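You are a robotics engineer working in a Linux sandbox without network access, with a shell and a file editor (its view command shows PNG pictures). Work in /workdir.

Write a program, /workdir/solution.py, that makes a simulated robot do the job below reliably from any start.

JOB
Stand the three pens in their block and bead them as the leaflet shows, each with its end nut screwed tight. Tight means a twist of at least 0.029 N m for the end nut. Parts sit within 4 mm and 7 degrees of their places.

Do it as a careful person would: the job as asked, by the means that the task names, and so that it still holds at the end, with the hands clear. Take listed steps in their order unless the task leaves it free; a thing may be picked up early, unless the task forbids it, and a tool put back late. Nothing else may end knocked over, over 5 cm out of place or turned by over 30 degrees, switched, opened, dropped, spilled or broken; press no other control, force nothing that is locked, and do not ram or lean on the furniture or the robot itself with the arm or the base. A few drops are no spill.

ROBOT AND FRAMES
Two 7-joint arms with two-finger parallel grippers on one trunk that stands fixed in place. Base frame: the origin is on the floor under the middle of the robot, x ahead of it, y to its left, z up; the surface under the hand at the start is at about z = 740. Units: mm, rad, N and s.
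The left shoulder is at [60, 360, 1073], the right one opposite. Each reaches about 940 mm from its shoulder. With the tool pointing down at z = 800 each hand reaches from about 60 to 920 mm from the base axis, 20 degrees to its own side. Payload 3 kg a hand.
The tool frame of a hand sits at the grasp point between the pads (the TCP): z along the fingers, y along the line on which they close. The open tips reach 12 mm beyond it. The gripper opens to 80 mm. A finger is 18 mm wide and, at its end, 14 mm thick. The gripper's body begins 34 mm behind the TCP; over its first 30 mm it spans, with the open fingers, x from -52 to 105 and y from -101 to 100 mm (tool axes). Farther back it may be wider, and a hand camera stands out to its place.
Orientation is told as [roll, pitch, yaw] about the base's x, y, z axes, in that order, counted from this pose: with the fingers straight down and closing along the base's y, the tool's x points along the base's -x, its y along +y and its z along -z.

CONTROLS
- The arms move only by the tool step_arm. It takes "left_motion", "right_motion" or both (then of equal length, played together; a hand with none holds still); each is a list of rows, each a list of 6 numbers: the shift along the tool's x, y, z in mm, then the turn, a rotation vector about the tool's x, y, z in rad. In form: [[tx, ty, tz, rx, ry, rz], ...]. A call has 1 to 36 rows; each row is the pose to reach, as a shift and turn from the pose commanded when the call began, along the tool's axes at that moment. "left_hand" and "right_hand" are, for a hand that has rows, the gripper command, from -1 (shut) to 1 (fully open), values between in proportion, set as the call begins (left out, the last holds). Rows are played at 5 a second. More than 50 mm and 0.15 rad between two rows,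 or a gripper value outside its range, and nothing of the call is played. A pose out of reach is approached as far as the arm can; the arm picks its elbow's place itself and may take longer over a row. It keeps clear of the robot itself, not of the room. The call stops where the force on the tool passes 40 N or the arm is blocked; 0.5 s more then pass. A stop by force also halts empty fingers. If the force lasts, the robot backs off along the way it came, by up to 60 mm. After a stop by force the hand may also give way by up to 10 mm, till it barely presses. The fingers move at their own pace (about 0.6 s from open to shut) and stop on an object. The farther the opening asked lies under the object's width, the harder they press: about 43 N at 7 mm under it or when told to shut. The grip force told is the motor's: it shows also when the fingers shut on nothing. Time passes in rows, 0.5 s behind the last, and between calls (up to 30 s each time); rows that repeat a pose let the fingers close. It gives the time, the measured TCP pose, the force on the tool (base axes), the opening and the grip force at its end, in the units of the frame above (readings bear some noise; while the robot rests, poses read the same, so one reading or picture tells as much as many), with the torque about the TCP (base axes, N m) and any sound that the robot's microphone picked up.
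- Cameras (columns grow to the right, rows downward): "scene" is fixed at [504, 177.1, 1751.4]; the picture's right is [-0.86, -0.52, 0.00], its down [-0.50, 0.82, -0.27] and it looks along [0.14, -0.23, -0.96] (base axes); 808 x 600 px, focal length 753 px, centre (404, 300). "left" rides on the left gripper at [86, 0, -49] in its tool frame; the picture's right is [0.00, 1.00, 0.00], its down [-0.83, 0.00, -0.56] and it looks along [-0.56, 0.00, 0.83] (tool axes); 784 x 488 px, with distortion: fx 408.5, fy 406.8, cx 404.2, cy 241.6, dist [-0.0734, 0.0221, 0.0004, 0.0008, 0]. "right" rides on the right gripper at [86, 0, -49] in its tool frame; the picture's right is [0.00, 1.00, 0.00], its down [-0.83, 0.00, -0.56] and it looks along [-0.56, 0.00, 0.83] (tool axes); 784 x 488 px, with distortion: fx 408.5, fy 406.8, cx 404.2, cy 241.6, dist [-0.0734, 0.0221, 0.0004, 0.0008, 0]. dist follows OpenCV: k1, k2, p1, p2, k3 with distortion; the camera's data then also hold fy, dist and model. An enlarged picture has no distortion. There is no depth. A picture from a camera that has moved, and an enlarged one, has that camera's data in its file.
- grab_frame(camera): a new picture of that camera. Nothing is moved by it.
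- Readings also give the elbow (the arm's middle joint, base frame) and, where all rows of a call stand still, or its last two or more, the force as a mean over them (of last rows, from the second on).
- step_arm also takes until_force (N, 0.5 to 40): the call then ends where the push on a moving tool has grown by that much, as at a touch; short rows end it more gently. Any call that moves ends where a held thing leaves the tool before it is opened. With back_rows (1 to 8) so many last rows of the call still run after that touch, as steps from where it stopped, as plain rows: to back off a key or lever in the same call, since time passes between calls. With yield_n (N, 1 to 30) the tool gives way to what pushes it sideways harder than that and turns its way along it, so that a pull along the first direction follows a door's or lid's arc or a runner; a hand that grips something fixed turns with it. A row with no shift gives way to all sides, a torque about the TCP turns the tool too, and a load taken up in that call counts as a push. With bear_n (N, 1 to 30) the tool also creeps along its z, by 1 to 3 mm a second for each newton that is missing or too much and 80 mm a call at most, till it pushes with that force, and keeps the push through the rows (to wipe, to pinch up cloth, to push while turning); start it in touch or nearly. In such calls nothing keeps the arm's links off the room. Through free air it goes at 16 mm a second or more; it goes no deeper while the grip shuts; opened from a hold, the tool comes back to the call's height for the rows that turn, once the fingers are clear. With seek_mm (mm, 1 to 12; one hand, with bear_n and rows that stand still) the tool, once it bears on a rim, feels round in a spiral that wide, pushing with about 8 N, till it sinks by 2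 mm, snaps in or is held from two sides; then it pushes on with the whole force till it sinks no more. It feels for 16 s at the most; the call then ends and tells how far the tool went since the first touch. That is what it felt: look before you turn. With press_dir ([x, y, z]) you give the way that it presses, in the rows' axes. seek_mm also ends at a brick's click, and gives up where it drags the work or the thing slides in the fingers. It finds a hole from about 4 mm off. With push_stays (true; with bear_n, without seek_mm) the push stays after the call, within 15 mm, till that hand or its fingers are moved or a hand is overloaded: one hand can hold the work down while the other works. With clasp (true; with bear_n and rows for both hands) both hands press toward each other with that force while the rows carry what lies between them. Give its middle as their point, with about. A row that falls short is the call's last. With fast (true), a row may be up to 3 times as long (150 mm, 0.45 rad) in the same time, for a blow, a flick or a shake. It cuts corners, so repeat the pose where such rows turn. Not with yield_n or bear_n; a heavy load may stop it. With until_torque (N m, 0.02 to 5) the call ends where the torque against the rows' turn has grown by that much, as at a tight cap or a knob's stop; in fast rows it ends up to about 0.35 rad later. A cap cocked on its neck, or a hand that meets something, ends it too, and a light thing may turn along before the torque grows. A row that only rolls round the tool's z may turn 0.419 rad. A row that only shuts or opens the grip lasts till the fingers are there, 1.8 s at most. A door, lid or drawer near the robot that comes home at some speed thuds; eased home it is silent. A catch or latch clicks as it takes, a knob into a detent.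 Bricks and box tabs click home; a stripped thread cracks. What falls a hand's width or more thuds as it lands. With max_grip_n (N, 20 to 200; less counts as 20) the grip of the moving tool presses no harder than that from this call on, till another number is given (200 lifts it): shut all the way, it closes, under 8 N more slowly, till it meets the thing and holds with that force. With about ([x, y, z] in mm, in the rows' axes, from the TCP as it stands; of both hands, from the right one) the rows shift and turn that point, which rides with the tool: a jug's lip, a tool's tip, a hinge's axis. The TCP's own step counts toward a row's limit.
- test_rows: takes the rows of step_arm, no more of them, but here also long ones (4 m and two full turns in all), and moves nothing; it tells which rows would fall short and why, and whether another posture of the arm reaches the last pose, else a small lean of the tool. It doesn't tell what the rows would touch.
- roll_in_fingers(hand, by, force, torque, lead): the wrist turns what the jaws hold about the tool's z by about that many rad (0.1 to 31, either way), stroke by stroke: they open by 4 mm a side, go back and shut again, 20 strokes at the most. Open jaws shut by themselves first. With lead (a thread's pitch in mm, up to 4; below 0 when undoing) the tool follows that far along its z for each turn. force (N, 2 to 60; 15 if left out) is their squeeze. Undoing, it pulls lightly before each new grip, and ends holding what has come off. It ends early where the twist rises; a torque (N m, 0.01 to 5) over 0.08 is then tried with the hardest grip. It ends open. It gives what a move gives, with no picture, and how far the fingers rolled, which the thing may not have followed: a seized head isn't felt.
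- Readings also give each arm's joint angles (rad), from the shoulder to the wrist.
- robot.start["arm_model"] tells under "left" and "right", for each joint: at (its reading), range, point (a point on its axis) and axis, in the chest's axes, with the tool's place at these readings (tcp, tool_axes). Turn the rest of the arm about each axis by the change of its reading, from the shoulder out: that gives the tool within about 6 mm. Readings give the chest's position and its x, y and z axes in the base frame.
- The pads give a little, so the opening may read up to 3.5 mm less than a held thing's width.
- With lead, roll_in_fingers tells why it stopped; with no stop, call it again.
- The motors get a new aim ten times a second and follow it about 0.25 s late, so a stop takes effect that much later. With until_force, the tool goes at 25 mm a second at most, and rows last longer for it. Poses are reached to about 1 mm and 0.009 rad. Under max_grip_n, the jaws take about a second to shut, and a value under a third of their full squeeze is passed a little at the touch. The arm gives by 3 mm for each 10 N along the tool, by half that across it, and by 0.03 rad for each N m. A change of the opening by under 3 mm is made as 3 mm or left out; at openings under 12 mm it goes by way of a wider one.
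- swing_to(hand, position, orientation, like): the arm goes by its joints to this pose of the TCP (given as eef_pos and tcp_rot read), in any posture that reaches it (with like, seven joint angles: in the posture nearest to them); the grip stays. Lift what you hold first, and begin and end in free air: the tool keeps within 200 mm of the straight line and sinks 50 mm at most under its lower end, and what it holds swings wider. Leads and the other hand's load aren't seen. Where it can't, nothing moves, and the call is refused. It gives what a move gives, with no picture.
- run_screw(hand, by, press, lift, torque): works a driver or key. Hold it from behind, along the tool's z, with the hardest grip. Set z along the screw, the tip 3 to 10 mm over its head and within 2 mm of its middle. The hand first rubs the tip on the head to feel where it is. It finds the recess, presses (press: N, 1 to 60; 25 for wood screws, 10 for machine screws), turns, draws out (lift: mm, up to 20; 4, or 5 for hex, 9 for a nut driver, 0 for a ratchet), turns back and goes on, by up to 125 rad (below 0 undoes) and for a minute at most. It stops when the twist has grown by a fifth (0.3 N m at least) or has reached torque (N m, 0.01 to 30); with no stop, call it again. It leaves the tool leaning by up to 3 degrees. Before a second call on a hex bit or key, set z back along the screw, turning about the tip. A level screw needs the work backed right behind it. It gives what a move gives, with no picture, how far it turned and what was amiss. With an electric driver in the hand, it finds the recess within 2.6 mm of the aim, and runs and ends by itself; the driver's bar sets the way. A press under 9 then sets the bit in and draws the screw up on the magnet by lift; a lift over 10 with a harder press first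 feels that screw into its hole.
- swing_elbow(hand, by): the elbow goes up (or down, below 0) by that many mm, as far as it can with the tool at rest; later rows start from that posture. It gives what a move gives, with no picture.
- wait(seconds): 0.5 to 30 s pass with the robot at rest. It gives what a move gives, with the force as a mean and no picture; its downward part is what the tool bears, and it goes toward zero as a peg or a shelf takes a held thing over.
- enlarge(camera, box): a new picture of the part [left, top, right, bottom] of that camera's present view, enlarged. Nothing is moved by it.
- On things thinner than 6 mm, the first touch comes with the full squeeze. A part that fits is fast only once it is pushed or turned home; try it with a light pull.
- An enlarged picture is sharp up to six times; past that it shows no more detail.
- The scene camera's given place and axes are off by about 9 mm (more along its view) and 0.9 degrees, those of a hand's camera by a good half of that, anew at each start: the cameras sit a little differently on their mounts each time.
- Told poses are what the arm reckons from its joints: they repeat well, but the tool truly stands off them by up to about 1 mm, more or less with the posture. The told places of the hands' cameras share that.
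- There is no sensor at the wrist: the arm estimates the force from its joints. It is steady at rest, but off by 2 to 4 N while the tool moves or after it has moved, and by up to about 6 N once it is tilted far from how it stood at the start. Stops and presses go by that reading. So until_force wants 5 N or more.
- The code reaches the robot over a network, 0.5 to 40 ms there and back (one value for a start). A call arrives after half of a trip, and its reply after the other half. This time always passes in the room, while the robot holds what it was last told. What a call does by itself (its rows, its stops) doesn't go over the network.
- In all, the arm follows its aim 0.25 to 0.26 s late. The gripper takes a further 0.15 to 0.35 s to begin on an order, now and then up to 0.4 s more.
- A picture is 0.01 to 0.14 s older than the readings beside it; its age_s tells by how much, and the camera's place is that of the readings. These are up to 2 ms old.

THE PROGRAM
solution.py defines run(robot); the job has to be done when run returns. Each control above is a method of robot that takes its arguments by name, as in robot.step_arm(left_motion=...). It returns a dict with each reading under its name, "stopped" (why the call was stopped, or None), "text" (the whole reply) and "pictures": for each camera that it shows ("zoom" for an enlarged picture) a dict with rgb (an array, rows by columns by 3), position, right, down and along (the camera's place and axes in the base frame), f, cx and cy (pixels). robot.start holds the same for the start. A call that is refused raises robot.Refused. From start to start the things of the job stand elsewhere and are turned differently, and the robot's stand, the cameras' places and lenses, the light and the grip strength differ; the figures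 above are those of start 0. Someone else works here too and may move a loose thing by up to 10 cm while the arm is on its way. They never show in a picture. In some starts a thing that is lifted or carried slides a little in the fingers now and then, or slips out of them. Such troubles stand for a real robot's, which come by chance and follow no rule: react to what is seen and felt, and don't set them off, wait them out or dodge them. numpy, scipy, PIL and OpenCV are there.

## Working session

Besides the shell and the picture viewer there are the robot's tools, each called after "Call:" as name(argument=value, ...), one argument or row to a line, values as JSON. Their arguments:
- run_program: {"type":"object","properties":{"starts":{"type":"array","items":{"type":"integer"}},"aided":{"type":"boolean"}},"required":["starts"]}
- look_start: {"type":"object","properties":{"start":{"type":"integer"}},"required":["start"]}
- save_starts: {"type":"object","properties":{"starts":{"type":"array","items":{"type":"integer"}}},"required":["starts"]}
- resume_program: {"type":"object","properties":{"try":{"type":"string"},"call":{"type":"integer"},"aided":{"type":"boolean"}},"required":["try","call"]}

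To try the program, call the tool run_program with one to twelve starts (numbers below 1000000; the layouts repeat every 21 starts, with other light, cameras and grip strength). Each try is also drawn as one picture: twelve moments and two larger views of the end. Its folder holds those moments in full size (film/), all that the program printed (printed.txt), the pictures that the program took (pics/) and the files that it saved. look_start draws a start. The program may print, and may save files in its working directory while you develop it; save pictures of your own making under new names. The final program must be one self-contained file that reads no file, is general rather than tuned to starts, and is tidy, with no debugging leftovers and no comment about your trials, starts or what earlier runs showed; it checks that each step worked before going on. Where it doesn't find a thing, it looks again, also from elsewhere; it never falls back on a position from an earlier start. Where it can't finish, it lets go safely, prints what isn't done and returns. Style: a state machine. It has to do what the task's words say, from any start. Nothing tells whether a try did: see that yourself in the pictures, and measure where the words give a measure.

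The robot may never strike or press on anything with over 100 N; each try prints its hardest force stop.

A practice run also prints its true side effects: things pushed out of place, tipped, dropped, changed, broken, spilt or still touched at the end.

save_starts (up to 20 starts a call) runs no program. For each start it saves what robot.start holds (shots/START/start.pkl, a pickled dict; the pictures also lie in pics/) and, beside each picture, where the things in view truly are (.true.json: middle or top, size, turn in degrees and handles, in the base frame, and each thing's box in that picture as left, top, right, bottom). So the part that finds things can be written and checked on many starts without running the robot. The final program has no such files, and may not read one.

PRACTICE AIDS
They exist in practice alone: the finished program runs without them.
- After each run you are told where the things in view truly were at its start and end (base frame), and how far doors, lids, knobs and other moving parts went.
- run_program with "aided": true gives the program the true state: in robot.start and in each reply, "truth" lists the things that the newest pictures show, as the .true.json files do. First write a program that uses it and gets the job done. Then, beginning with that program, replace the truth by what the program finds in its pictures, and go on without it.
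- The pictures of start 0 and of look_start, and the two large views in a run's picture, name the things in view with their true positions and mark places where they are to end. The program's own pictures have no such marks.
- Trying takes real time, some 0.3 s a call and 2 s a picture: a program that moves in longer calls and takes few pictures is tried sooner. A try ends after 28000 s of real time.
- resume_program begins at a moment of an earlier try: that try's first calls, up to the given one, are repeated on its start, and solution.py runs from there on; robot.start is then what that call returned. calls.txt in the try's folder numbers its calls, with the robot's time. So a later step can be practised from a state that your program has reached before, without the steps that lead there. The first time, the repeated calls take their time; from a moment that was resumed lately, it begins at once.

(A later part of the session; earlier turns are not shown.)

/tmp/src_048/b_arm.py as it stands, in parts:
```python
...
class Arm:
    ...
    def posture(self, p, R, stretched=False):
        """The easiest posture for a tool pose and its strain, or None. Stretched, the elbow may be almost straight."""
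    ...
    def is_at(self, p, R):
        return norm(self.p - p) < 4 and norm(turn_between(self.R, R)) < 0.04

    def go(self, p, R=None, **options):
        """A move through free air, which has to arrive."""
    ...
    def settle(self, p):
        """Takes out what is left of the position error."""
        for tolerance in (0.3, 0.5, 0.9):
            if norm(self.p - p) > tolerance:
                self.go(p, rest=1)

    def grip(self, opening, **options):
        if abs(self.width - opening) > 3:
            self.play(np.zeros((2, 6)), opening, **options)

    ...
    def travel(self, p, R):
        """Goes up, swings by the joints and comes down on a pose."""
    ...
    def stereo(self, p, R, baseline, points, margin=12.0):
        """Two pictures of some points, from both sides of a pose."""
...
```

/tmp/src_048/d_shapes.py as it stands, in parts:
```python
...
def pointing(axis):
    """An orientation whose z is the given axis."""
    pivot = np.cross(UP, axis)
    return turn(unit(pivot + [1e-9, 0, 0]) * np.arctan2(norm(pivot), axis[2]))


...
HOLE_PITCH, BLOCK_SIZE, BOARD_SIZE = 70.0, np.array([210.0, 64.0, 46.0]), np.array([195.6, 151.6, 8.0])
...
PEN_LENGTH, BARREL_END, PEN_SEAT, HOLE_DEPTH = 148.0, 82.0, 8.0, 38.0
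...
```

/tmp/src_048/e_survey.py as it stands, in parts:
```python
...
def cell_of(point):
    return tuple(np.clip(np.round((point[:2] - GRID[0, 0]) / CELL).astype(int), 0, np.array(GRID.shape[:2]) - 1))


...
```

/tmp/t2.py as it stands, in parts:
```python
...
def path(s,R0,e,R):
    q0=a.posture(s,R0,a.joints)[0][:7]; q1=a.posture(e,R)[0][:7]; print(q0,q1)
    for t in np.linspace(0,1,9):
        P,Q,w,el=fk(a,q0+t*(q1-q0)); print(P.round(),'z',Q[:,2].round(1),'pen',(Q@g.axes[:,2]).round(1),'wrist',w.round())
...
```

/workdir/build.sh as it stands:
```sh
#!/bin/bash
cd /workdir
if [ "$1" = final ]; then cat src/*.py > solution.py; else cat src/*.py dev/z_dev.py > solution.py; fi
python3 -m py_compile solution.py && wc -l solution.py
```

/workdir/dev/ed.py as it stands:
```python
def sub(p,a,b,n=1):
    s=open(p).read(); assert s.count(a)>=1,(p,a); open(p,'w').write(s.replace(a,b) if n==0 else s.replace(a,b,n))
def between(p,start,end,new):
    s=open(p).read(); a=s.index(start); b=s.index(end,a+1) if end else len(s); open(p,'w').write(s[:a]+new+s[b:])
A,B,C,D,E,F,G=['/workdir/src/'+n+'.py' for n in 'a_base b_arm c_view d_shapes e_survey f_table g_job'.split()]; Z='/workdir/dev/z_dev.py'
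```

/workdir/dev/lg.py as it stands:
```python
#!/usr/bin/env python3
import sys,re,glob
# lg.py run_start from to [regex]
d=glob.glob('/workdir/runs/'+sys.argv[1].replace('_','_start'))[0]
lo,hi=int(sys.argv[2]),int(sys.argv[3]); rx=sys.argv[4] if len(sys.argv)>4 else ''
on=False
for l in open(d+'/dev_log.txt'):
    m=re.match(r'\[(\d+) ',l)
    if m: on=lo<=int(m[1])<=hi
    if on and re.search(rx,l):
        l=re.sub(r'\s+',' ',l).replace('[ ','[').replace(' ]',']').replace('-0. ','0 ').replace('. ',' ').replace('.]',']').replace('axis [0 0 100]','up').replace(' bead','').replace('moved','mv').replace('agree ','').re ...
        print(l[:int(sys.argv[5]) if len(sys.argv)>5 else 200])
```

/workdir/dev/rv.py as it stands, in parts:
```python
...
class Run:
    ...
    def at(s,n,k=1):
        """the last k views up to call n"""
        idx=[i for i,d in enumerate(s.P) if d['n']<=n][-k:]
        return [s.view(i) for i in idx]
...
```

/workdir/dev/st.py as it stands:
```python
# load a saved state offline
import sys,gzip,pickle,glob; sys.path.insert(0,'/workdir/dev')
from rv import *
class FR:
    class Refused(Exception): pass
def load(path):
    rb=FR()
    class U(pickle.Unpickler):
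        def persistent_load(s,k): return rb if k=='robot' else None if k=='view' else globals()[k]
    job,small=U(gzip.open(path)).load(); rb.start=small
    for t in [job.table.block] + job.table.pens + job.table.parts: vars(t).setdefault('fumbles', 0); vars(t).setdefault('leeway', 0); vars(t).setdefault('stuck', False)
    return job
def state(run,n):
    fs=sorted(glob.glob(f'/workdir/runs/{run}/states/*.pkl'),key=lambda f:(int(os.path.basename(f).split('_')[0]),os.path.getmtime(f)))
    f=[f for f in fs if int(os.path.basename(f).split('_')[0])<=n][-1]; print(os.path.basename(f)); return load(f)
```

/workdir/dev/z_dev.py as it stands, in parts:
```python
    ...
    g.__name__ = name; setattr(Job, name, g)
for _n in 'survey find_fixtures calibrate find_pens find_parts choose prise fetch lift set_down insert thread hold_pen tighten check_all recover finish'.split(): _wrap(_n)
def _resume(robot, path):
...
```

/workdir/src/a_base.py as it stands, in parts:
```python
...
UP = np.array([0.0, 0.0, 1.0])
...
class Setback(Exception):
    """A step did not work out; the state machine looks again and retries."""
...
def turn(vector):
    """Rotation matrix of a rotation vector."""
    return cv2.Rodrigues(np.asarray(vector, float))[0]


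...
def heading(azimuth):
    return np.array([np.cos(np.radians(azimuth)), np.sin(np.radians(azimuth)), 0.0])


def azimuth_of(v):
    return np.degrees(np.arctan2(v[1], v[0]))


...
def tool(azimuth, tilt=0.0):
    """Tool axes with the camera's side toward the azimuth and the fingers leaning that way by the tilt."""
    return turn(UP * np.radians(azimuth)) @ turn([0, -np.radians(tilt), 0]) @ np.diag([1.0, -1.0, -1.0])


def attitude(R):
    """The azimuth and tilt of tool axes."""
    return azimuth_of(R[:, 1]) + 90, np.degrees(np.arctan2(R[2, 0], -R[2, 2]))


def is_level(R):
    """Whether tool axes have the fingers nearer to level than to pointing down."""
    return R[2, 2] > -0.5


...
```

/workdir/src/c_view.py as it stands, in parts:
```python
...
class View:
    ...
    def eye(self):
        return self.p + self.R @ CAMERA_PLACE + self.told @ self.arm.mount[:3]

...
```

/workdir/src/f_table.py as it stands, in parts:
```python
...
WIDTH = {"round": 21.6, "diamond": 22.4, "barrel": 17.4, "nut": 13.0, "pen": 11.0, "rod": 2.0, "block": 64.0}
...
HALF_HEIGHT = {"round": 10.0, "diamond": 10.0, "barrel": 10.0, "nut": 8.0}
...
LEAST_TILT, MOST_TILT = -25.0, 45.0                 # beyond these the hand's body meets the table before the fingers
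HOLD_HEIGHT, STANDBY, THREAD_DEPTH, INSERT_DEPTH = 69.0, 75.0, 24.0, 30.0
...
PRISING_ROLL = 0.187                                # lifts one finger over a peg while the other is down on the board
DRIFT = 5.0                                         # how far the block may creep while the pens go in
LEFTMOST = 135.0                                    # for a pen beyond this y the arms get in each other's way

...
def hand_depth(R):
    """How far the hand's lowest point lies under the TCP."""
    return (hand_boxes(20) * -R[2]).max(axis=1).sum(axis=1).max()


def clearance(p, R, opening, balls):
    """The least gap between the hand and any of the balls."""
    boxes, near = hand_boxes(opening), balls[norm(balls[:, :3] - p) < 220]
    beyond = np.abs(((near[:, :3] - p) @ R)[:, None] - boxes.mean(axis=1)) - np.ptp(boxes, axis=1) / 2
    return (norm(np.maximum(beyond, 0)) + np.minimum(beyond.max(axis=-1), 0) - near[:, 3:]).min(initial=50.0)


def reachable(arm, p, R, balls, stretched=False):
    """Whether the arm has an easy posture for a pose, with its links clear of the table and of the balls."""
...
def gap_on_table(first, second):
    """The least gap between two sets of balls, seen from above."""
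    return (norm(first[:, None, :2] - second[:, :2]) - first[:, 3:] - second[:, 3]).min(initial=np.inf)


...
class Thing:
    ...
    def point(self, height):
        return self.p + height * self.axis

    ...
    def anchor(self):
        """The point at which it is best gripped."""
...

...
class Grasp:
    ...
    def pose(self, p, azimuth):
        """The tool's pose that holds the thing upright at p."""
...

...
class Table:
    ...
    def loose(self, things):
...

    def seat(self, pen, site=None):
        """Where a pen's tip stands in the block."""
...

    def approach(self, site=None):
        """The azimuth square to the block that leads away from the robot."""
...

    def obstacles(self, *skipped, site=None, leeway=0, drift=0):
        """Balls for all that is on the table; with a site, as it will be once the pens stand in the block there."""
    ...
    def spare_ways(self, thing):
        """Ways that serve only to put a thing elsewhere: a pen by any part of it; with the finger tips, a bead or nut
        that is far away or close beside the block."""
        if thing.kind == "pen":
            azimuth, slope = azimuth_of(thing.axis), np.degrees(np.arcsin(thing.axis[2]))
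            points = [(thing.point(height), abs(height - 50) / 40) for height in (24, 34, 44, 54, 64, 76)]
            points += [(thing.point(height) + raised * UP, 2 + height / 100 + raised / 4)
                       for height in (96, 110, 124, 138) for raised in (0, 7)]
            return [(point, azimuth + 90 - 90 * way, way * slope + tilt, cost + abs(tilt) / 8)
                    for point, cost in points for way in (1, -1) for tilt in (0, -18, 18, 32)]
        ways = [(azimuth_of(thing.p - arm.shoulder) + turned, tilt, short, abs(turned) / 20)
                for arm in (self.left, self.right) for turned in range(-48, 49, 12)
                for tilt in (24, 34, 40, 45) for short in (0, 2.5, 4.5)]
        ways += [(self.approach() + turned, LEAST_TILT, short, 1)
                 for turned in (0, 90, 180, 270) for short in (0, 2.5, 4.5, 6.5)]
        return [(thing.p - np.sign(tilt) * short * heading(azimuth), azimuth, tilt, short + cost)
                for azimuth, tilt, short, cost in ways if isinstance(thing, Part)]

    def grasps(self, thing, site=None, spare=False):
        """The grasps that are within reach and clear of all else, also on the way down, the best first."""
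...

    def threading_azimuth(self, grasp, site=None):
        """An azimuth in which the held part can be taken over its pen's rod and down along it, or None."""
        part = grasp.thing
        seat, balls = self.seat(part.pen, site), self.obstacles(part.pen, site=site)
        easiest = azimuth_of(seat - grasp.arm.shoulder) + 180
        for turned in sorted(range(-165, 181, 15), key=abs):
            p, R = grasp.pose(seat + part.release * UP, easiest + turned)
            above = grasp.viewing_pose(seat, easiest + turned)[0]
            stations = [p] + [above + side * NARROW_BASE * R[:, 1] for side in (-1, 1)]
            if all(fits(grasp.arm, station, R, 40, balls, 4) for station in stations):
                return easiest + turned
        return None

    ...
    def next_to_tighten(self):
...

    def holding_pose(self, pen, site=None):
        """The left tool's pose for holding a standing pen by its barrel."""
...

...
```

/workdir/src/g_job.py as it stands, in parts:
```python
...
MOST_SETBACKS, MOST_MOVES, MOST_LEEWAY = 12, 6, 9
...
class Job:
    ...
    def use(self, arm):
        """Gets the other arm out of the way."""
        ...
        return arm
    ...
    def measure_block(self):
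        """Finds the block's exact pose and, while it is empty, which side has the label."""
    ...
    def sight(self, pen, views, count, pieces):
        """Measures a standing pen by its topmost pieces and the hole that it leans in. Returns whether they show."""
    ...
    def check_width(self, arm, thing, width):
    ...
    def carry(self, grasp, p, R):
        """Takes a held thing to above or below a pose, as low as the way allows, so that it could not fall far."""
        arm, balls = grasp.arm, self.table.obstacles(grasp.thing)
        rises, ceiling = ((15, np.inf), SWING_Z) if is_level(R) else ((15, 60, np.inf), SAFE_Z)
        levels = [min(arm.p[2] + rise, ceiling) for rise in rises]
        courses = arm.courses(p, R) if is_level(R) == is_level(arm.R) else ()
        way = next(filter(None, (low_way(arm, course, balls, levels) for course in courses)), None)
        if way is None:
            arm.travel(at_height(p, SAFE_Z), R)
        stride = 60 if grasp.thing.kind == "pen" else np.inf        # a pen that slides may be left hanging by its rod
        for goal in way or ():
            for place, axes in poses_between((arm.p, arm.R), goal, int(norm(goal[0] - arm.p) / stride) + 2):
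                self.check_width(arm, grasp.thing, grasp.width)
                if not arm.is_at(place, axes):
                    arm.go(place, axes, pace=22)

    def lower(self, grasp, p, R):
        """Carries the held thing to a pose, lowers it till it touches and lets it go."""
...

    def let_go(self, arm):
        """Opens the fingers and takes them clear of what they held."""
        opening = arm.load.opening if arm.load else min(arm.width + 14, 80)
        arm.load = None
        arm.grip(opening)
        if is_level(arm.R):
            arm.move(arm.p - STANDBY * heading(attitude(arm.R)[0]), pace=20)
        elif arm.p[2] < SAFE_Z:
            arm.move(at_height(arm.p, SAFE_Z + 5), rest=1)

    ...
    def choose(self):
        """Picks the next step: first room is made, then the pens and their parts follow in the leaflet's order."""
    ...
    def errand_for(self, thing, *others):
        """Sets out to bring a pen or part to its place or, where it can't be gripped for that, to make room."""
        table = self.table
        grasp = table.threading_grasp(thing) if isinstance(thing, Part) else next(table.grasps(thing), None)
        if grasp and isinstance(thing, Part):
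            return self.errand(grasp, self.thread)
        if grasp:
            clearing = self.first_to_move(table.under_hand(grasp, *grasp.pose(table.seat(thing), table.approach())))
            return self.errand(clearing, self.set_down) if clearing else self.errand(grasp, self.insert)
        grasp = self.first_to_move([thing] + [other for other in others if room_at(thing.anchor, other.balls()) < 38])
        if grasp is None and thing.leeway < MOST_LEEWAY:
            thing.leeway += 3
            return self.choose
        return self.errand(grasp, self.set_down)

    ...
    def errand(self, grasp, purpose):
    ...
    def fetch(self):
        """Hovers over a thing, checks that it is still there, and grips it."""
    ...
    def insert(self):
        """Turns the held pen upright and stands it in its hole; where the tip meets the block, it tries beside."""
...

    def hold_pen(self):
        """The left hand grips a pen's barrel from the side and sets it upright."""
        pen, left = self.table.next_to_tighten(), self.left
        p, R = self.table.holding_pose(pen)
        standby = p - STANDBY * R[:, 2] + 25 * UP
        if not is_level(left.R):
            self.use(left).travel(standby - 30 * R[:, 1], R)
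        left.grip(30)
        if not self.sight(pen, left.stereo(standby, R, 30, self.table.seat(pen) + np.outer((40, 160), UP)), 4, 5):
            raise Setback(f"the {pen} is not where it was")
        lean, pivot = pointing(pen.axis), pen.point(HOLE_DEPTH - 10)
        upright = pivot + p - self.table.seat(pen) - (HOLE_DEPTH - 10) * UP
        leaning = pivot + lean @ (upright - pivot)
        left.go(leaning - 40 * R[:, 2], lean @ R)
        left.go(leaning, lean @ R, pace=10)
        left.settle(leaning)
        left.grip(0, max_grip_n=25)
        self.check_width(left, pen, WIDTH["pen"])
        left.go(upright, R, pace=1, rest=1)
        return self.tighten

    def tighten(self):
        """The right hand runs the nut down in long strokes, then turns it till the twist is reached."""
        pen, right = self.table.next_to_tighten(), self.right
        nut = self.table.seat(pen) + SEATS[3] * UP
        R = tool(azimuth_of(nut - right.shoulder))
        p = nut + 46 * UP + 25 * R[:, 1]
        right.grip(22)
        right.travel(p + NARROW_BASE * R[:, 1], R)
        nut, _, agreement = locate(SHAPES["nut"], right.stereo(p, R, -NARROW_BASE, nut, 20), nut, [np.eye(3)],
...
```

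```bash
cd /workdir && python3 - <<'E'
import sys; sys.path.insert(0,'dev')
from ed import *
sub(G,'''                self.check_width(arm, grasp.thing, grasp.width)
                if not arm.is_at(place, axes):
                    arm.go(place, axes, pace=22)
''','''                if not arm.is_at(place, axes):
                    arm.go(place, axes, pace=22)
                self.check_width(arm, grasp.thing, grasp.width)
''')
E
cat > /tmp/dz.py <<'E'
import os; os.environ['OMP_NUM_THREADS']=os.environ['OPENBLAS_NUM_THREADS']='1'
import sys; sys.path.insert(0,'/workdir/dev')
from st import *
J=state('048_start105',935); T=J.table
x0,y0,az=map(float,sys.argv[1:4]); T.block.p=np.array([x0,y0,740]); T.block.R=turn(UP*np.radians(az+90)); T.site=(T.block.p,T.block.R)
L=T.loose(T.parts)
for kind in ('round','nut'):
    th=[p for p in L if p.kind==kind][0]; keep=th.p.copy(); th.R=np.eye(3)
    others={id(p):p.p for p in L}
    for p in L:
        if p is not th: p.p=None
    r=WIDTH[kind]/2
    for name,side in (('near',1),('far',-1)):
        for gap in (0,2,5,9,14):
            row=''
            for x in range(-120,121,15):
                th.p=T.block.p+T.block.R@[x,side*(32+r+gap),HALF_HEIGHT[kind]]
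                g=next(T.grasps(th),None); s=None if g else next(T.grasps(th,spare=True),None)
                row+='.' if g else 's' if s else '#'
            print(kind,name,gap,row,flush=True)
    for end in (1,-1):
        row=''
        for gap in (0,4,9):
          for y in range(-45,46,15):
            th.p=T.block.p+T.block.R@[end*(BLOCK_SIZE[0]/2+r+gap),y,HALF_HEIGHT[kind]]
            g=next(T.grasps(th),None); s=None if g else next(T.grasps(th,spare=True),None)
            row+='.' if g else 's' if s else '#'
          row+=' '
        print(kind,'end',end,row)
    for p in L: p.p=others[id(p)]
    th.p=keep
E
(python3 /tmp/dz.py 660 38 8 > /tmp/dz1.txt &  python3 /tmp/dz.py 624 26 -8 > /tmp/dz2.txt; wait); paste /tmp/dz1.txt /tmp/dz2.txt
```

```text
935_recover.pkl	935_recover.pkl
round near 0 .sssssssssssssss.	round near 0 .sssssssssssssss.
round near 2 ..sssssssssssss..	round near 2 ..sssssssssssss..
round near 5 ....sssssssss....	round near 5 ....sssssssss....
round near 9 .......ssss......	round near 9 ......ssss.......
round near 14 .................	round near 14 .................
round far 0 .########sssssss.	round far 0 .sssssssssssssss.
round far 2 ..#######ssssss..	round far 2 ..sssssssssssss..
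round far 5 ..#######ssss....	round far 5 ....sssssssss....
round far 9 ..#######s.......	round far 9 .......ssss......
round far 14 ...######........	round far 14 .................
round end 1 .sssss. ...s... ##..... 	round end 1 .####s. ..##... ..##... 
round end -1 .#ssss. ..ss... ....... 	round end -1 .sssss. ...s... ....... 
nut near 0 .sssssssssssssss.	nut near 0 .sssssssssssssss.
nut near 2 .sssssssssssssss.	nut near 2 .sssssssssssssss.
nut near 5 ..sssssssssssss..	nut near 5 ..sssssssssssss..
nut near 9 ....sssssssss....	nut near 9 ....sssssssss....
nut near 14 .......sss.......	nut near 14 .......sss.......
nut far 0 .#######sssssss##	nut far 0 .sssssssssssssss.
nut far 2 .#######sssssss##	nut far 2 .sssssssssssssss.
nut far 5 ..######sssssss##	nut far 5 .ssssssssssssss..
nut far 9 ..#######ssss..##	nut far 9 ....sssssssss....
nut far 14 ..#######s.....##	nut far 14 .......sss.......
nut end 1 #####s. #####s. ####... 	nut end 1 .#####. .#####. ..###.. 
nut end -1 .####s. .####s. ..##... 	nut end -1 .sssss. .sssss. ....... 
```

```bash
cd /workdir && cat > /tmp/dz2.py <<'E'
import sys; sys.path.insert(0,'/workdir/dev')
from st import *
J=state('048_start105',935); T=J.table
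print('board',T.board.p,azimuth_of(T.board.R[:,0]),'cradle',T.cradle.p, 'leaflet',T.leaflet.min(0),T.leaflet.max(0), J.left.shunned, J.right.shunned)
L=T.loose(T.parts); th=[p for p in L if p.kind=='round'][0]
for p in L:
    if p is not th: p.p=None
def why(x0,y0,az,rel,turned):
    T.block.p=np.array([x0,y0,740.]); T.block.R=turn(UP*np.radians(az+90)); th.p=T.block.p+T.block.R@rel
    balls=T.obstacles(th)
    for short in (0,2.5,4.5,6.5):
        azi=T.approach()+turned; R=tool(azi,-25); anchor=th.p+short*heading(azi)
        lift=max(740+1.5+hand_depth(R)-anchor[2],0); p=anchor+lift*(UP-np.tan(np.radians(-12.5))*heading(azi))
        print(short,p,'gap %.1f'%clearance(p,R,30,balls),'sweep %.1f'%min(clearance(p+z*UP,R,30,balls) for z in range(5,100,5)),[(a.side,a.posture(p,R,True)[1],reachable(a,p,R,balls,True),reachable(a,p+170*UP,R,balls)) for a in J.arms])
why(660,38,8,[-60,-43,10],0)
why(624,26,-8,[116,0,10],90)
E
python3 /tmp/dz2.py
```

```text
935_recover.pkl
board [ 789.46 -250.48  740.  ] 85.53204280074436 cradle [700.64 242.32 740.  ] leaflet [ 954. -168.  744.    6.] [1056.   36.  952.    6.] [] []
0 [712.29 -15.24 756.18] gap 4.7 sweep -2.3 [('left', inf, False, False), ('right', inf, False, False)]
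2.5 [714.76 -14.89 756.18] gap 7.1 sweep 0.1 [('left', inf, False, False), ('right', inf, False, False)]
4.5 [716.74 -14.61 756.18] gap 9.1 sweep 2.1 [('left', inf, False, False), ('right', inf, False, False)]
6.5 [718.73 -14.34 756.18] gap 11.1 sweep 4.1 [('left', inf, False, False), ('right', inf, False, False)]
0 [640.33 142.23 756.18] gap -14.3 sweep -10.1 [('left', np.float64(0.6112426732463514), np.True_, np.True_), ('right', inf, False, False)]
2.5 [640.68 144.7  756.18] gap -13.6 sweep -9.2 [('left', np.float64(0.6107769978486517), np.True_, np.True_), ('right', inf, False, False)]
4.5 [640.96 146.68 756.18] gap -13.1 sweep -10.4 [('left', np.float64(0.6104372328956043), np.True_, np.True_), ('right', inf, False, False)]
6.5 [641.24 148.66 756.18] gap -14.2 sweep -9.8 [('left', np.float64(0.6101255955568637), np.True_, np.True_), ('right', inf, False, False)]
```

```bash
cd /workdir && python3 - <<'E'
import sys; sys.path.insert(0,'dev')
from ed import *
sub(F,'''        ways += [(self.approach() + turned, LEAST_TILT, short, 1)
                 for turned in (0, 90, 180, 270) for short in (0, 2.5, 4.5, 6.5)]
''','''        ways += [(self.approach() + side + turned, tilt, short, 1 + abs(turned) / 20) for side in (0, 90, 180, 270)
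                 for turned in range(-20, 21, 5) for tilt in (LEAST_TILT, -16) for short in (0, 2.5, 4.5, 6.5)]
''')
E
cat >> /tmp/dz2.py <<'E'
print(J.right.limits)
T.block.p=np.array([660,38,740.])
for y in (20,-15,-50):
  for tilt in (-25,-16,-8):
    print(y,tilt,[(az,round(float(J.right.posture(np.array([714,y,756.]),tool(az,tilt),True)[1]),1)) for az in range(-20,70,8)])
E
python3 /tmp/dz2.py | tail -16; (python3 /tmp/dz.py 660 38 8 > /tmp/dz1.txt &  python3 /tmp/dz.py 648 -46 0 > /tmp/dz2.txt; wait); paste /tmp/dz1.txt /tmp/dz2.txt | grep -v near
```

```text
[[-2.86  2.86]
 [-1.73  1.73]
 [-2.86  2.86]
 [ 0.1   3.04]
 [-2.86  2.86]
 [-0.58  3.12]
 [-3.65  2.08]]
20 -25 [(-20, inf), (-12, inf), (-4, inf), (4, inf), (12, inf), (20, inf), (28, inf), (36, inf), (44, inf), (52, inf), (60, inf), (68, inf)]
20 -16 [(-20, 0.9), (-12, inf), (-4, inf), (4, inf), (12, inf), (20, inf), (28, inf), (36, inf), (44, inf), (52, inf), (60, inf), (68, inf)]
20 -8 [(-20, 0.6), (-12, 0.6), (-4, 0.7), (4, 0.7), (12, 0.7), (20, 0.7), (28, 0.8), (36, 0.8), (44, 0.9), (52, 1.1), (60, 1.4), (68, 2.0)]
-15 -25 [(-20, inf), (-12, inf), (-4, inf), (4, inf), (12, inf), (20, inf), (28, inf), (36, inf), (44, inf), (52, inf), (60, inf), (68, inf)]
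-15 -16 [(-20, 0.6), (-12, 0.7), (-4, 0.8), (4, 0.9), (12, 1.0), (20, 1.1), (28, 1.2), (36, 1.2), (44, 1.2), (52, 1.3), (60, 1.6), (68, 2.3)]
-15 -8 [(-20, 0.6), (-12, 0.6), (-4, 0.6), (4, 0.6), (12, 0.6), (20, 0.7), (28, 0.7), (36, 0.8), (44, 0.8), (52, 1.0), (60, 1.3), (68, 1.9)]
-50 -25 [(-20, 0.8), (-12, inf), (-4, inf), (4, inf), (12, inf), (20, inf), (28, inf), (36, inf), (44, inf), (52, inf), (60, inf), (68, inf)]
-50 -16 [(-20, 0.6), (-12, 0.6), (-4, 0.6), (4, 0.7), (12, 0.7), (20, 0.7), (28, 0.8), (36, 0.8), (44, 0.9), (52, 1.1), (60, 1.4), (68, 2.0)]
-50 -8 [(-20, 0.5), (-12, 0.5), (-4, 0.6), (4, 0.6), (12, 0.6), (20, 0.6), (28, 0.7), (36, 0.7), (44, 0.8), (52, 1.0), (60, 1.3), (68, 1.9)]
935_recover.pkl	935_recover.pkl
round far 0 .s#######sssssss.	round far 0 .ssssssss####sss.
round far 2 ..s######ssssss..	round far 2 .ssssssss###sss..
round far 5 ..ss##sssssss....	round far 5 .........sssss...
round far 9 ..ss##ssss.......	round far 9 .........sss.....
round far 14 ...s##sss........	round far 14 ........sssss....
round end 1 .sssss. ...s... ##..... 	round end 1 .sssss. ..ss... ....... 
round end -1 .sssss. ..ss... ....... 	round end -1 .sssss. ....... ....... 
nut far 0 .s######sssssss##	nut far 0 .s##ssssss####ss.
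nut far 2 .s######sssssss##	nut far 2 .s##ssssss###sss.
nut far 5 ..s#####sssssss##	nut far 5 .ss#sssss###sss..
nut far 9 ..ss##sssssss..##	nut far 9 ..ss.....sssss...
nut far 14 ..ss##ssss.....##	nut far 14 ..ss.....sss.....
nut end 1 ####ss. ####ss. ####... 	nut end 1 .####s. .###ss. ..#ss.. 
nut end -1 .s##ss. .sssss. ..ss... 	nut end -1 .sssss. .sssss. ....... 
```

```bash
cd /workdir && python3 - <<'E'
import sys; sys.path.insert(0,'dev')
from ed import *
sub(F,'''DRIFT = 5.0                                         # how far the block may creep while the pens go in
''','''DRIFT, DRAW = 5.0, 25.0                             # how far the block may creep, and how far it is drawn off a part
''')
sub(F,'''    def threading_azimuth(''','''    def behind_block(self, part):
        """Whether a part lies close behind the block while that has room to be drawn toward the robot."""
        block, away = self.block.balls(), heading(self.approach())
        return (gap_on_table(part.balls(), block) < DRAW and (part.p - self.block.p) @ away > 0
                and min(self.inside[cell_of(ball[:3] - DRAW * away)] for ball in block) > 5)

    def threading_azimuth(''')
sub(G,'''        if grasp is None and thing.leeway < MOST_LEEWAY:''','''        if grasp is None and isinstance(thing, Part) and table.behind_block(thing):
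            return self.draw_block
        if grasp is None and thing.leeway < MOST_LEEWAY:''')
between(G,'''    def hold_pen(self):''','''    def tighten(self):''','''    def draw_block(self):
        """Draws the block by its middle pen toward the robot, away from a part that no hand can get at."""
        table, before = self.table, self.table.block.p
        self.grip_barrel(table.pens[1])
        self.left.go(self.left.p - DRAW * heading(table.approach()), pace=2, rest=1)
        self.let_go(self.left)
        table.block.p = before - DRAW * heading(table.approach())
        self.measure_block()
        return self.survey

    def hold_pen(self):
        """The left hand holds the next pen whose nut is loose."""
        self.grip_barrel(self.table.next_to_tighten())
        return self.tighten

''')
sub(G,'''    def let_go(self, arm):''','''    def grip_barrel(self, pen):
        """The left hand grips a standing pen's barrel from the side and sets it upright."""
        left, seat, (p, R) = self.left, self.table.seat(pen), self.table.holding_pose(pen)
        standby = p - STANDBY * R[:, 2] + 25 * UP
        if not is_level(left.R):
            self.use(left).travel(standby - 30 * R[:, 1], R)
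        left.grip(30)
        views = left.stereo(standby, R, 30, seat + np.outer((40, 160), UP))
        if not self.sight(pen, views, sum(part.placed for part in pen.parts), 5):
            raise Setback(f"the {pen} is not where it was")
        lean, pivot = pointing(pen.axis), pen.point(HOLE_DEPTH - 10)
        upright = pivot + p - seat - (HOLE_DEPTH - 10) * UP
        leaning = pivot + lean @ (upright - pivot)
        left.go(leaning - 40 * R[:, 2], lean @ R)
        left.go(leaning, lean @ R, pace=10)
        left.settle(leaning)
        left.grip(0, max_grip_n=25)
        self.check_width(left, pen, WIDTH["pen"])
        left.go(upright, R, pace=1, rest=1)

    def let_go(self, arm):''')
sub(G,'''        table, before = self.table, self.table.block.p
        self.grip_barrel(table.pens[1])
        self.left.go(self.left.p - DRAW * heading(table.approach()), pace=2, rest=1)
        self.let_go(self.left)
        table.block.p = before - DRAW * heading(table.approach())
''','''        table, shift = self.table, -DRAW * heading(self.table.approach())
        self.grip_barrel(table.pens[1])
        self.left.go(self.left.p + shift, pace=2, rest=1)
        self.let_go(self.left)
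        table.block.p = table.block.p + shift
''')
sub(Z,'hold_pen tighten','draw_block hold_pen tighten')
E
./build.sh; cat > /tmp/t2.py <<'E'
import sys; sys.path.insert(0,'dev')
from st import *
for run,n in (('048_start105',935),('048_start107',581),('048_start107',843)):
    job=load(f'runs/{run}/states/{n}_choose.pkl'); st=job.choose(); g=job.grasp
    print(st.__name__, g.thing, g.arm.side, g.p, np.round(attitude(g.R)), job.purpose.__name__)
E
python3 /tmp/t2.py
```

```text
2011 solution.py
draw_block yellow round bead right [ 657.2 -128.4  753.4] [270.  -0.] thread
fetch red diamond bead right [ 629.08 -131.76  756.18] [192. -25.] set_down
fetch red diamond bead right [ 625.5  -133.87  756.18] [202. -25.] set_down
```

```bash
cd /workdir && echo "/workdir/runs/048_start105/states/935_choose.pkl 1075" > dev/resume.txt
```

```text
(no output)
```

Call:
resume_program(
  try="runs/048_start105",
  call=935,
  aided=true,
)

```text
start 105: the program ran to its end; ended at 1400 s after 155 calls; force stops 0; side effects: none; picture: runs/050_start105/film.png
truly, at the start (base frame, mm): pen block middle [709.0, 71.0, 763.0], turned 20.0 degrees; pink pen middle [728.0, 247.0, 759.0], turned -84.0 degrees; white round bead middle [741.0, -403.0, 750.0], turned 113.0 degrees; red diamond bead middle [597.0, -187.0, 750.0], turned -127.0 degrees; yellow round bead middle [657.0, -129.0, 750.0], turned 132.0 degrees; teal pen middle [734.0, 196.0, 759.0], turned -84.0 degrees; blue barrel bead middle [642.0, -338.0, 750.0], turned -41.0 degrees; white diamond bead middle [592.0, -61.0, 750.0], turned 68.0 degrees; green round bead middle [720.0, -40.0, 750.0], turned 43.0 degrees; black pen middle [723.0, 296.0, 759.0], turned -84.0 degrees; orange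 round bead middle [913.0, -250.0, 750.0], turned -35.0 degrees; purple barrel bead middle [770.0, -60.0, 750.0], turned -160.0 degrees; pink diamond bead middle [625.0, -282.0, 750.0], turned 180.0 degrees; end nut middle [787.0, -275.0, 756.0], turned -95.0 degrees; end nut middle [791.0, -227.0, 756.0], turned -95.0 degrees; end nut middle [834.0, -341.0, 754.0], turned 91.0 degrees
truly, at the end (base frame, mm): pen block middle [639.0, 34.0, 763.0], turned 100.0 degrees; pink pen middle [649.0, -35.0, 822.0], turned -114.0 degrees; white round bead middle [648.0, -35.0, 840.0], turned 152.0 degrees; red diamond bead middle [648.0, -34.0, 860.0], turned -112.0 degrees; yellow round bead middle [647.0, -34.0, 880.0], turned 72.0 degrees; teal pen middle [640.0, 33.0, 822.0], turned -47.0 degrees; blue barrel bead middle [640.0, 33.0, 840.0], turned 10.0 degrees; white diamond bead middle [640.0, 32.0, 860.0], turned 86.0 degrees; green round bead middle [641.0, 32.0, 880.0], turned -102.0 degrees; black pen middle [627.0, 102.0, 822.0], turned -89.0 degrees; orange round bead middle [627.0, 103.0, 840.0], turned -100.0 degrees; purple barrel bead middle [628.0, 102.0, 860.0], turned 28.0 degrees; pink diamond bead middle [628.0, 102.0, 880.0], turned -155.0 degrees; end nut middle [646.0, -34.0, 900.0], turned -96.0 degrees; end nut middle [791.0, -227.0, 756.0], turned -95.0 degrees; end nut middle [688.0, -379.0, 748.0], turned -152.0 degrees
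The green round bead is on the teal pen.
The pink diamond bead is on the black pen.
The steel nut is on the pink pen.
['n'] > _S['until']: raise RuntimeError('enough')
                                                  ^^^^^^^^^^^^^^^^^^^^^^^^^^^^
RuntimeError: enough
```

```bash
cd /workdir && python3 dev/lg.py 050_105 935 965 '' 150 | head -14; echo "/workdir/runs/048_start107/states/843_choose.pkl 930" > dev/resume.txt
```

```text
[935 0s] choose 
[935 0s] draw_block 
[944 1222s] loc 2 [662.8 37.3 842.1] mv [-2.6 0.6 0.9] axis [3 -0.8 100] 0.70 | blue barrel err [-1.2 -0.7 2.1] t 1 
[948 1228s] grip 9.9 
[959 1244s] fit 2 [639.4 33.6 740.1] mv [1.5 -0.1 0.3] az 99.8 share 0.55 
[959 1244s] loc 2 [639.4 33.6 763.3] mv [1.5 -0.1 0.3] up 0.80 | pen block err [0.4 -0.4 0.3] t 0 
[959 1244s] survey 
```

Call:
resume_program(
  try="runs/048_start107",
  call=843,
  aided=true,
)

```text
start 107: the program ran to its end; ended at 1273 s after 94 calls; force stops 3, the hardest at 48 N; side effects: bp block on the floor; bp teal pen on the floor; bp blue barrel on the floor; bp black pen on the floor; bp purple barrel on the floor; picture: runs/051_start107/film.png
truly, at the start (base frame, mm): pen block middle [740.0, 60.0, 763.0], turned -90.0 degrees; pink pen middle [715.0, 352.0, 759.0], turned -85.0 degrees; white round bead middle [616.0, -182.0, 750.0], turned -64.0 degrees; red diamond bead middle [640.0, -121.0, 750.0], turned -36.0 degrees; yellow round bead middle [842.0, -3.0, 750.0], turned -24.0 degrees; teal pen middle [720.0, 301.0, 759.0], turned -85.0 degrees; blue barrel bead middle [788.0, -376.0, 750.0], turned -138.0 degrees; white diamond bead middle [827.0, -74.0, 750.0], turned 94.0 degrees; green round bead middle [660.0, -35.0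, 750.0], turned 77.0 degrees; black pen middle [712.0, 402.0, 759.0], turned -85.0 degrees; orange round bead middle [832.0, -399.0, 750.0], turned 154.0 degrees; purple barrel bead middle [601.0, -21.0, 750.0], turned -171.0 degrees; pink diamond bead middle [706.0, -240.0, 758.0], turned -88.0 degrees; end nut middle [756.0, -238.0, 756.0], turned -88.0 degrees; end nut middle [754.0, -190.0, 756.0], turned -88.0 degrees; end nut middle [800.0, -269.0, 754.0], turned -89.0 degrees
truly, at the end (base frame, mm): pen block middle [678.0, 371.0, 23.0], turned -126.0 degrees; pink pen middle [594.0, -30.0, 745.0], turned -67.0 degrees; white round bead middle [855.0, 104.0, 750.0], turned 49.0 degrees; red diamond bead middle [640.0, -121.0, 750.0], turned -36.0 degrees; yellow round bead middle [645.0, -299.0, 750.0], turned -24.0 degrees; teal pen middle [504.0, 168.0, 5.0], turned -62.0 degrees; white diamond bead middle [827.0, -77.0, 750.0], turned 91.0 degrees; green round bead middle [624.0, -240.0, 750.0], turned 77.0 degrees; black pen middle [692.0, 204.0, 5.0], turned -161.0 degrees; orange round bead middle [729.0, -242.0, 758.0], turned -113.0 degrees; purple barrel bead middle [415.0, -15.0, 9.0], turned 30.0 degrees; pink diamond bead middle [706.0, -240.0, 758.0], turned -88.0 degrees; end nut middle [757.0, -237.0, 756.0], turned -88.0 degrees; end nut middle [754.0, -190.0, 756.0], turned -88.0 degrees; end nut middle [722.0, -359.0, 748.0], turned -88.0 degrees; pen rest middle [688.0, 349.0, 749.0], turned 5.0 degrees
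Setback in fetch: the red diamond bead is not where it was
Not found: the block or the board
Not found: the block or the board
Not found: the block or the board
Not found: the block or the board
['n'] > _S['until']: raise RuntimeError('enough')
                                                  ^^^^^^^^^^^^^^^^^^^^^^^^^^^^
RuntimeError: enough
```

```bash
cd /workdir && python3 dev/lg.py 051_107 843 890 '' 210 | head -40; ls runs/051_start107/film; head -5 runs/051_start107/calls.txt; tail -3 runs/051_start107/calls.txt
```

```text
[843 0s] choose 
[843 0s] fetch red diamond right [625.5 -133.9 756.2] [201.6 -25] off [-4.4 0 9.7] 
[847 1151s] loc 1 [637 -126.5 749.3] mv [4 4.4 0] up 0.22 | red diamond err [-3 -5.5 -0.7] t 0 
[847 1151s] SETBACK the red diamond is not where it was 
[847 1151s] recover 
[853 1159s] survey 
[869 1176s] find_fixtures 
[869 1176s] survey 
[887 1201s] find_fixtures 
[887 1201s] survey 
00_476s.png
01_530s.png
02_558s.png
03_624s.png
04_693s.png
05_771s.png
06_812s.png
07_902s.png
08_1002s.png
09_1112s.png
10_1172s.png
11_1273s.png
1 2.5 s step_arm
2 3.9 s step_arm
3 3.9 s enlarge
4 5.6 s step_arm
5 5.6 s enlarge
935 1271.3 s enlarge
936 1273.2 s step_arm
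937 1273.2 s enlarge
```

View /workdir/runs/051_start107/film.png

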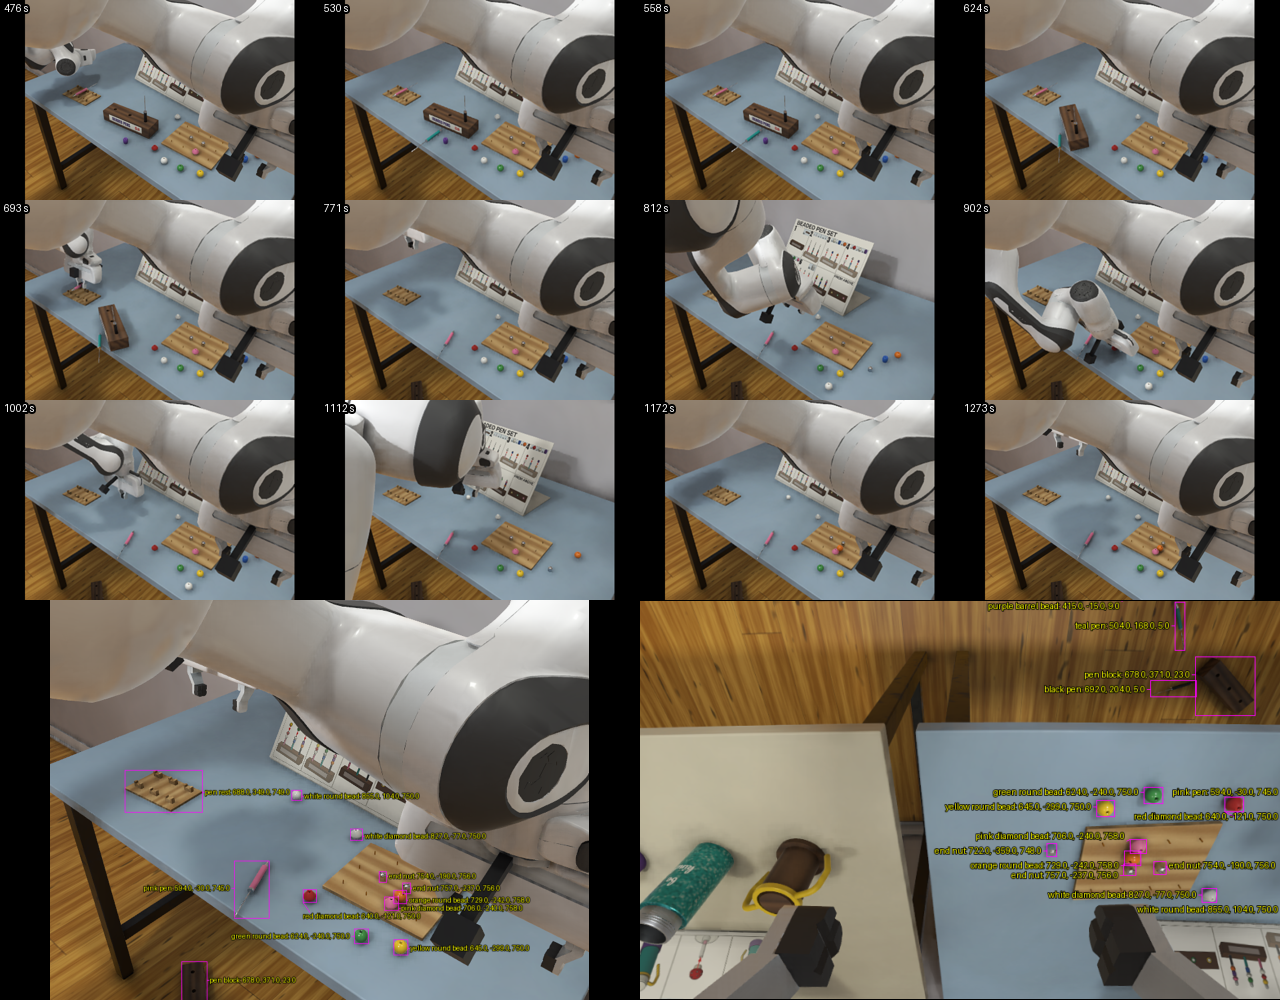

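```bash
cd /workdir && cat > dev/exp.py <<'E'
T=job.table
L=T.loose(T.parts); dia=[p for p in L if p.kind=='diamond'][0]; nut=[p for p in L if p.kind=='nut'][-1]
for th,x,gap in ((dia,20,24),(nut,-55,26)):
    g=next(g for g in T.grasps(th) if abs(attitude(g.R)[1])<1 and g.arm is job.right)
    job.errand(g,job.set_down); job.fetch(); job.lift(); gr=job.grasp
    spot=T.block.p+T.block.R@[x,32+WIDTH[th.kind]/2+gap,HALF_HEIGHT[th.kind]+0.5]
    job.lower(gr,*gr.pose(spot,188))
_S['until']=_S['n']+330; job.setbacks=4
job.grip_barrel(T.pens[1]); sh=-28*heading(T.approach()); job.left.go(job.left.p+sh,pace=2,rest=1); job.let_go(job.left)
job.run(job.survey)
E
echo "/workdir/runs/048_start105/states/935_choose.pkl exp" > dev/resume.txt
```

```text
(no output)
```

Call:
resume_program(
  try="runs/048_start105",
  call=935,
  aided=true,
)

```text
start 105: the program ran to its end; ended at 1809 s after 388 calls; force stops 0; side effects: none; picture: runs/052_start105/film.png
truly, at the start (base frame, mm): pen block middle [709.0, 71.0, 763.0], turned 20.0 degrees; pink pen middle [728.0, 247.0, 759.0], turned -84.0 degrees; white round bead middle [741.0, -403.0, 750.0], turned 113.0 degrees; red diamond bead middle [597.0, -187.0, 750.0], turned -127.0 degrees; yellow round bead middle [657.0, -129.0, 750.0], turned 132.0 degrees; teal pen middle [734.0, 196.0, 759.0], turned -84.0 degrees; blue barrel bead middle [642.0, -338.0, 750.0], turned -41.0 degrees; white diamond bead middle [592.0, -61.0, 750.0], turned 68.0 degrees; green round bead middle [720.0, -40.0, 750.0], turned 43.0 degrees; black pen middle [723.0, 296.0, 759.0], turned -84.0 degrees; orange round bead middle [913.0, -250.0, 750.0], turned -35.0 degrees; purple barrel bead middle [770.0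, -60.0, 750.0], turned -160.0 degrees; pink diamond bead middle [625.0, -282.0, 750.0], turned 180.0 degrees; end nut middle [787.0, -275.0, 756.0], turned -95.0 degrees; end nut middle [791.0, -227.0, 756.0], turned -95.0 degrees; end nut middle [834.0, -341.0, 754.0], turned 91.0 degrees
truly, at the end (base frame, mm): pen block middle [661.0, 37.0, 763.0], turned 99.0 degrees; pink pen middle [672.0, -33.0, 822.0], turned -116.0 degrees; white round bead middle [672.0, -32.0, 840.0], turned 156.0 degrees; red diamond bead middle [672.0, -33.0, 860.0], turned -118.0 degrees; yellow round bead middle [672.0, -32.0, 880.0], turned 71.0 degrees; teal pen middle [662.0, 36.0, 822.0], turned -48.0 degrees; blue barrel bead middle [662.0, 36.0, 840.0], turned 6.0 degrees; white diamond bead middle [662.0, 36.0, 860.0], turned 75.0 degrees; green round bead middle [662.0, 36.0, 880.0], turned -30.0 degrees; black pen middle [648.0, 105.0, 822.0], turned -94.0 degrees; orange round bead middle [647.0, 105.0, 840.0], turned -112.0 degrees; purple barrel bead middle [647.0, 105.0, 860.0], turned 23.0 degrees; pink diamond bead middle [645.0, 104.0, 880.0], turned 150.0 degrees; end nut middle [672.0, -33.0, 898.0], turned -66.0 degrees; end nut middle [645.0, 104.0, 900.0], turned -93.0 degrees; end nut middle [663.0, 37.0, 898.0], turned -117.0 degrees
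The green round bead is on the teal pen.
The pink diamond bead is on the black pen.
The steel nut is on the pink pen.
The steel nut is on the teal pen.
The steel nut is on the black pen.
The nut on the pink pen is tight.
The nut on the teal pen is tight.
['n'] > _S['until']: raise RuntimeError('enough')
                                                  ^^^^^^^^^^^^^^^^^^^^^^^^^^^^
RuntimeError: enough
```

```bash
cd /workdir && python3 dev/lg.py 052_105 935 1250 '^\[\d+ \d+s\] (fetch|set_down|draw|insert|SETB|  STOP|  off|  NOTE|  SOUND|  block)|loc 2.*pen block' 170 | head -30; (python3 dev/mc.py 0 0 2 3 4 5 6 7 8 9 10 > /tmp/mc_a.txt & python3 dev/mc.py 0 11 12 13 14 15 16 17 18 19 20 1 > /tmp/mc_b.txt; wait); cat /tmp/mc_a.txt /tmp/mc_b.txt | sed -E 's/T\[[0-9 ]+\]\/[0-9]+ //g' | cut -c1-170
```

```text
[935 0s] fetch pink diamond right [624.9 -281 753.5] [195 0] off [0 0 3.2] 
[953 1231s] fetch steel nut right [791.1 -225.6 761.5] [210 0] off [0 0 4.9] 
[993 1286s] off left [630.8 32.6 817.7] by [3 0.6 3.7] way [-27.7 -4.3 0] {'pace': 2, 'rest': 1} q4 1.99 ['left_ft_force: [4.7, 3.1, 3.2]'] 
[994 1287s] off left [630.8 32.6 817.7] by [0.7 0.1 3.3] way [-3 -0.6 -3.7] {'rest': 2} q4 2.00 ['left_ft_force: [1.5, 3.7, 11.0]'] 
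[996 1290s] off left [557.8 20.9 820.7] by [-3.5 -0.4 -5.9] way [-74.1 -11.8 0] {'pace': 20} q4 2.15 ['left_ft_force: [-0.1, -0.1, -3.8]'] 
[1040 1347s] fetch green round right [727.1 -39.7 755.5] [-5.7 -16] off [-5.5 0 6.9] 
[1056 1372s] set_down green round right [727.7 -39.7 755] [-5.7 -16] off [-5.4 0 6.4] 
[1069 1390s] fetch green round right [716.4 -99.3 755.1] [-75 -12] off [0.5 0 5.2] 
[1097 1421s] fetch pink diamond left [592.1 46.9 756.1] [180 -24] off [1.2 0 5.8] 
[1128 1456s] fetch steel nut right [787.3 -273.7 761.5] [180 0] off [0 0 4.3] 
[1159 1489s] fetch steel nut right [687.9 -378.1 753.5] [180 0] off [0 0 4.4] 
[1184 1517s] fetch steel nut right [606.7 -27.6 755.1] [195 -12] off [0.7 0 6.7] 
ok  0 0 mv:green_ro.r.0 mv:steel_nu.r.20 BLOCK>[660.  38.]/8 lee 0 25s worst 2s
ok  2 0 mv:white_di.r.0 mv:green_ro.r.0 mv:steel_nu.r.20 BLOCK>[684.  38.]/8 mv:yellow_r.r.0 lee 0 33s worst 3s
ok  3 0 mv:steel_nu.r.90 mv:steel_nu.r.20 BLOCK>[612. -10.]/8 lee 0 27s worst 3s
ok  4 0 mv:steel_nu.r.90 mv:steel_nu.r.20 mv:steel_nu.r.90 mv:steel_nu.r.20 BLOCK>[648. -46.]/0 lee 0 32s worst 3s
ok  5 0 mv:yellow_r.l.0 mv:steel_nu.r.20 BLOCK>[648.  50.]/8 lee 0 25s worst 2s
ok  6 0 mv:red_diam.l.0 mv:white_di.r.0 mv:yellow_r.r.0 BLOCK>[648.  26.]/8 lee 0 28s worst 3s
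ok  7 0 mv:red_diam.r.0 mv:white_di.l.0 mv:yellow_r.l.0 mv:steel_nu.r.20 BLOCK>[636.  50.]/-8 mv:green_ro.l.0 lee 0 28s worst 3s
ok  8 0 mv:steel_nu.r.90 mv:steel_nu.r.20 BLOCK>[624.  26.]/-8 lee 0 23s worst 3s
ok  9 0 mv:red_diam.r.0 mv:yellow_r.l.0 mv:steel_nu.r.20 mv:steel_nu.r.90 mv:steel_nu.r.20 BLOCK>[696.  38.]/16 mv:green_ro.l.0 lee 0 32s worst 3s
ok  10 0 mv:white_ro.r.0 mv:red_diam.l.0 mv:steel_nu.r.90 mv:steel_nu.r.20 BLOCK>[612.  50.]/8 lee 0 27s worst 2s
ok  11 0 BLOCK>[648.  26.]/8 lee 0 20s worst 2s
ok  12 0 mv:yellow_r.r.0 mv:steel_nu.r.20 BLOCK>[672.  38.]/8 mv:white_ro.r.0 mv:purple_b.l.0 lee 0 27s worst 2s
ok  13 0 mv:white_di.r.0 BLOCK>[ 672. -106.]/8 mv:green_ro.r.73 mv:green_ro.r.18 mv:purple_b.r.0 mv:yellow_r.r.0 lee 0 38s worst 6s
ok  14 0 mv:blue_bar.r.15 mv:red_diam.r.0 BLOCK>[660.  50.]/8 lee 0 23s worst 2s
ok  15 0 mv:white_di.l.0 mv:green_ro.l.0 mv:steel_nu.r.90 mv:steel_nu.r.20 BLOCK>[684.  38.]/8 mv:red_diam.r.0 mv:purple_b.l.0 lee 0 32s worst 2s
ok  16 0 BLOCK>[636.  50.]/-8 lee 0 22s worst 3s
ok  17 0 mv:red_diam.l.0 mv:green_ro.l.0 mv:steel_nu.r.90 mv:steel_nu.r.20 BLOCK>[660.  50.]/8 mv:yellow_r.l.0 lee 0 31s worst 2s
ok  18 0 mv:red_diam.l.0 mv:yellow_r.l.0 mv:steel_nu.r.90 mv:steel_nu.r.20 BLOCK>[624.  50.]/-8 lee 0 33s worst 3s
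ok  19 0 mv:white_ro.r.13 mv:white_di.l.0 BLOCK>[624.  26.]/8 lee 0 24s worst 2s
ok  20 0 mv:red_diam.r.0 mv:pink_dia.r.52 mv:pink_dia.r.0 BLOCK>[648.  50.]/8 lee 0 28s worst 3s
ok  1 0 mv:white_di.l.0 mv:steel_nu.r.90 mv:steel_nu.r.20 BLOCK>[648.  26.]/0 lee 0 27s worst 3s
```

```bash
cd /workdir && python3 - <<'E'
import sys; sys.path.insert(0,'dev')
from ed import *
sub(G,'''        self.grip_barrel(table.pens[1])
''','''        self.grip_barrel(table.pens[1])
        self.left.grip(0, max_grip_n=200)           # in a light grip the block would tip instead of sliding
''')
sub('dev/exp.py','job.grip_barrel(T.pens[1]);','job.grip_barrel(T.pens[1]); job.left.grip(0,max_grip_n=200);')
sub('dev/exp.py','+330','+250')
E
./build.sh
```

```text
2012 solution.py
```

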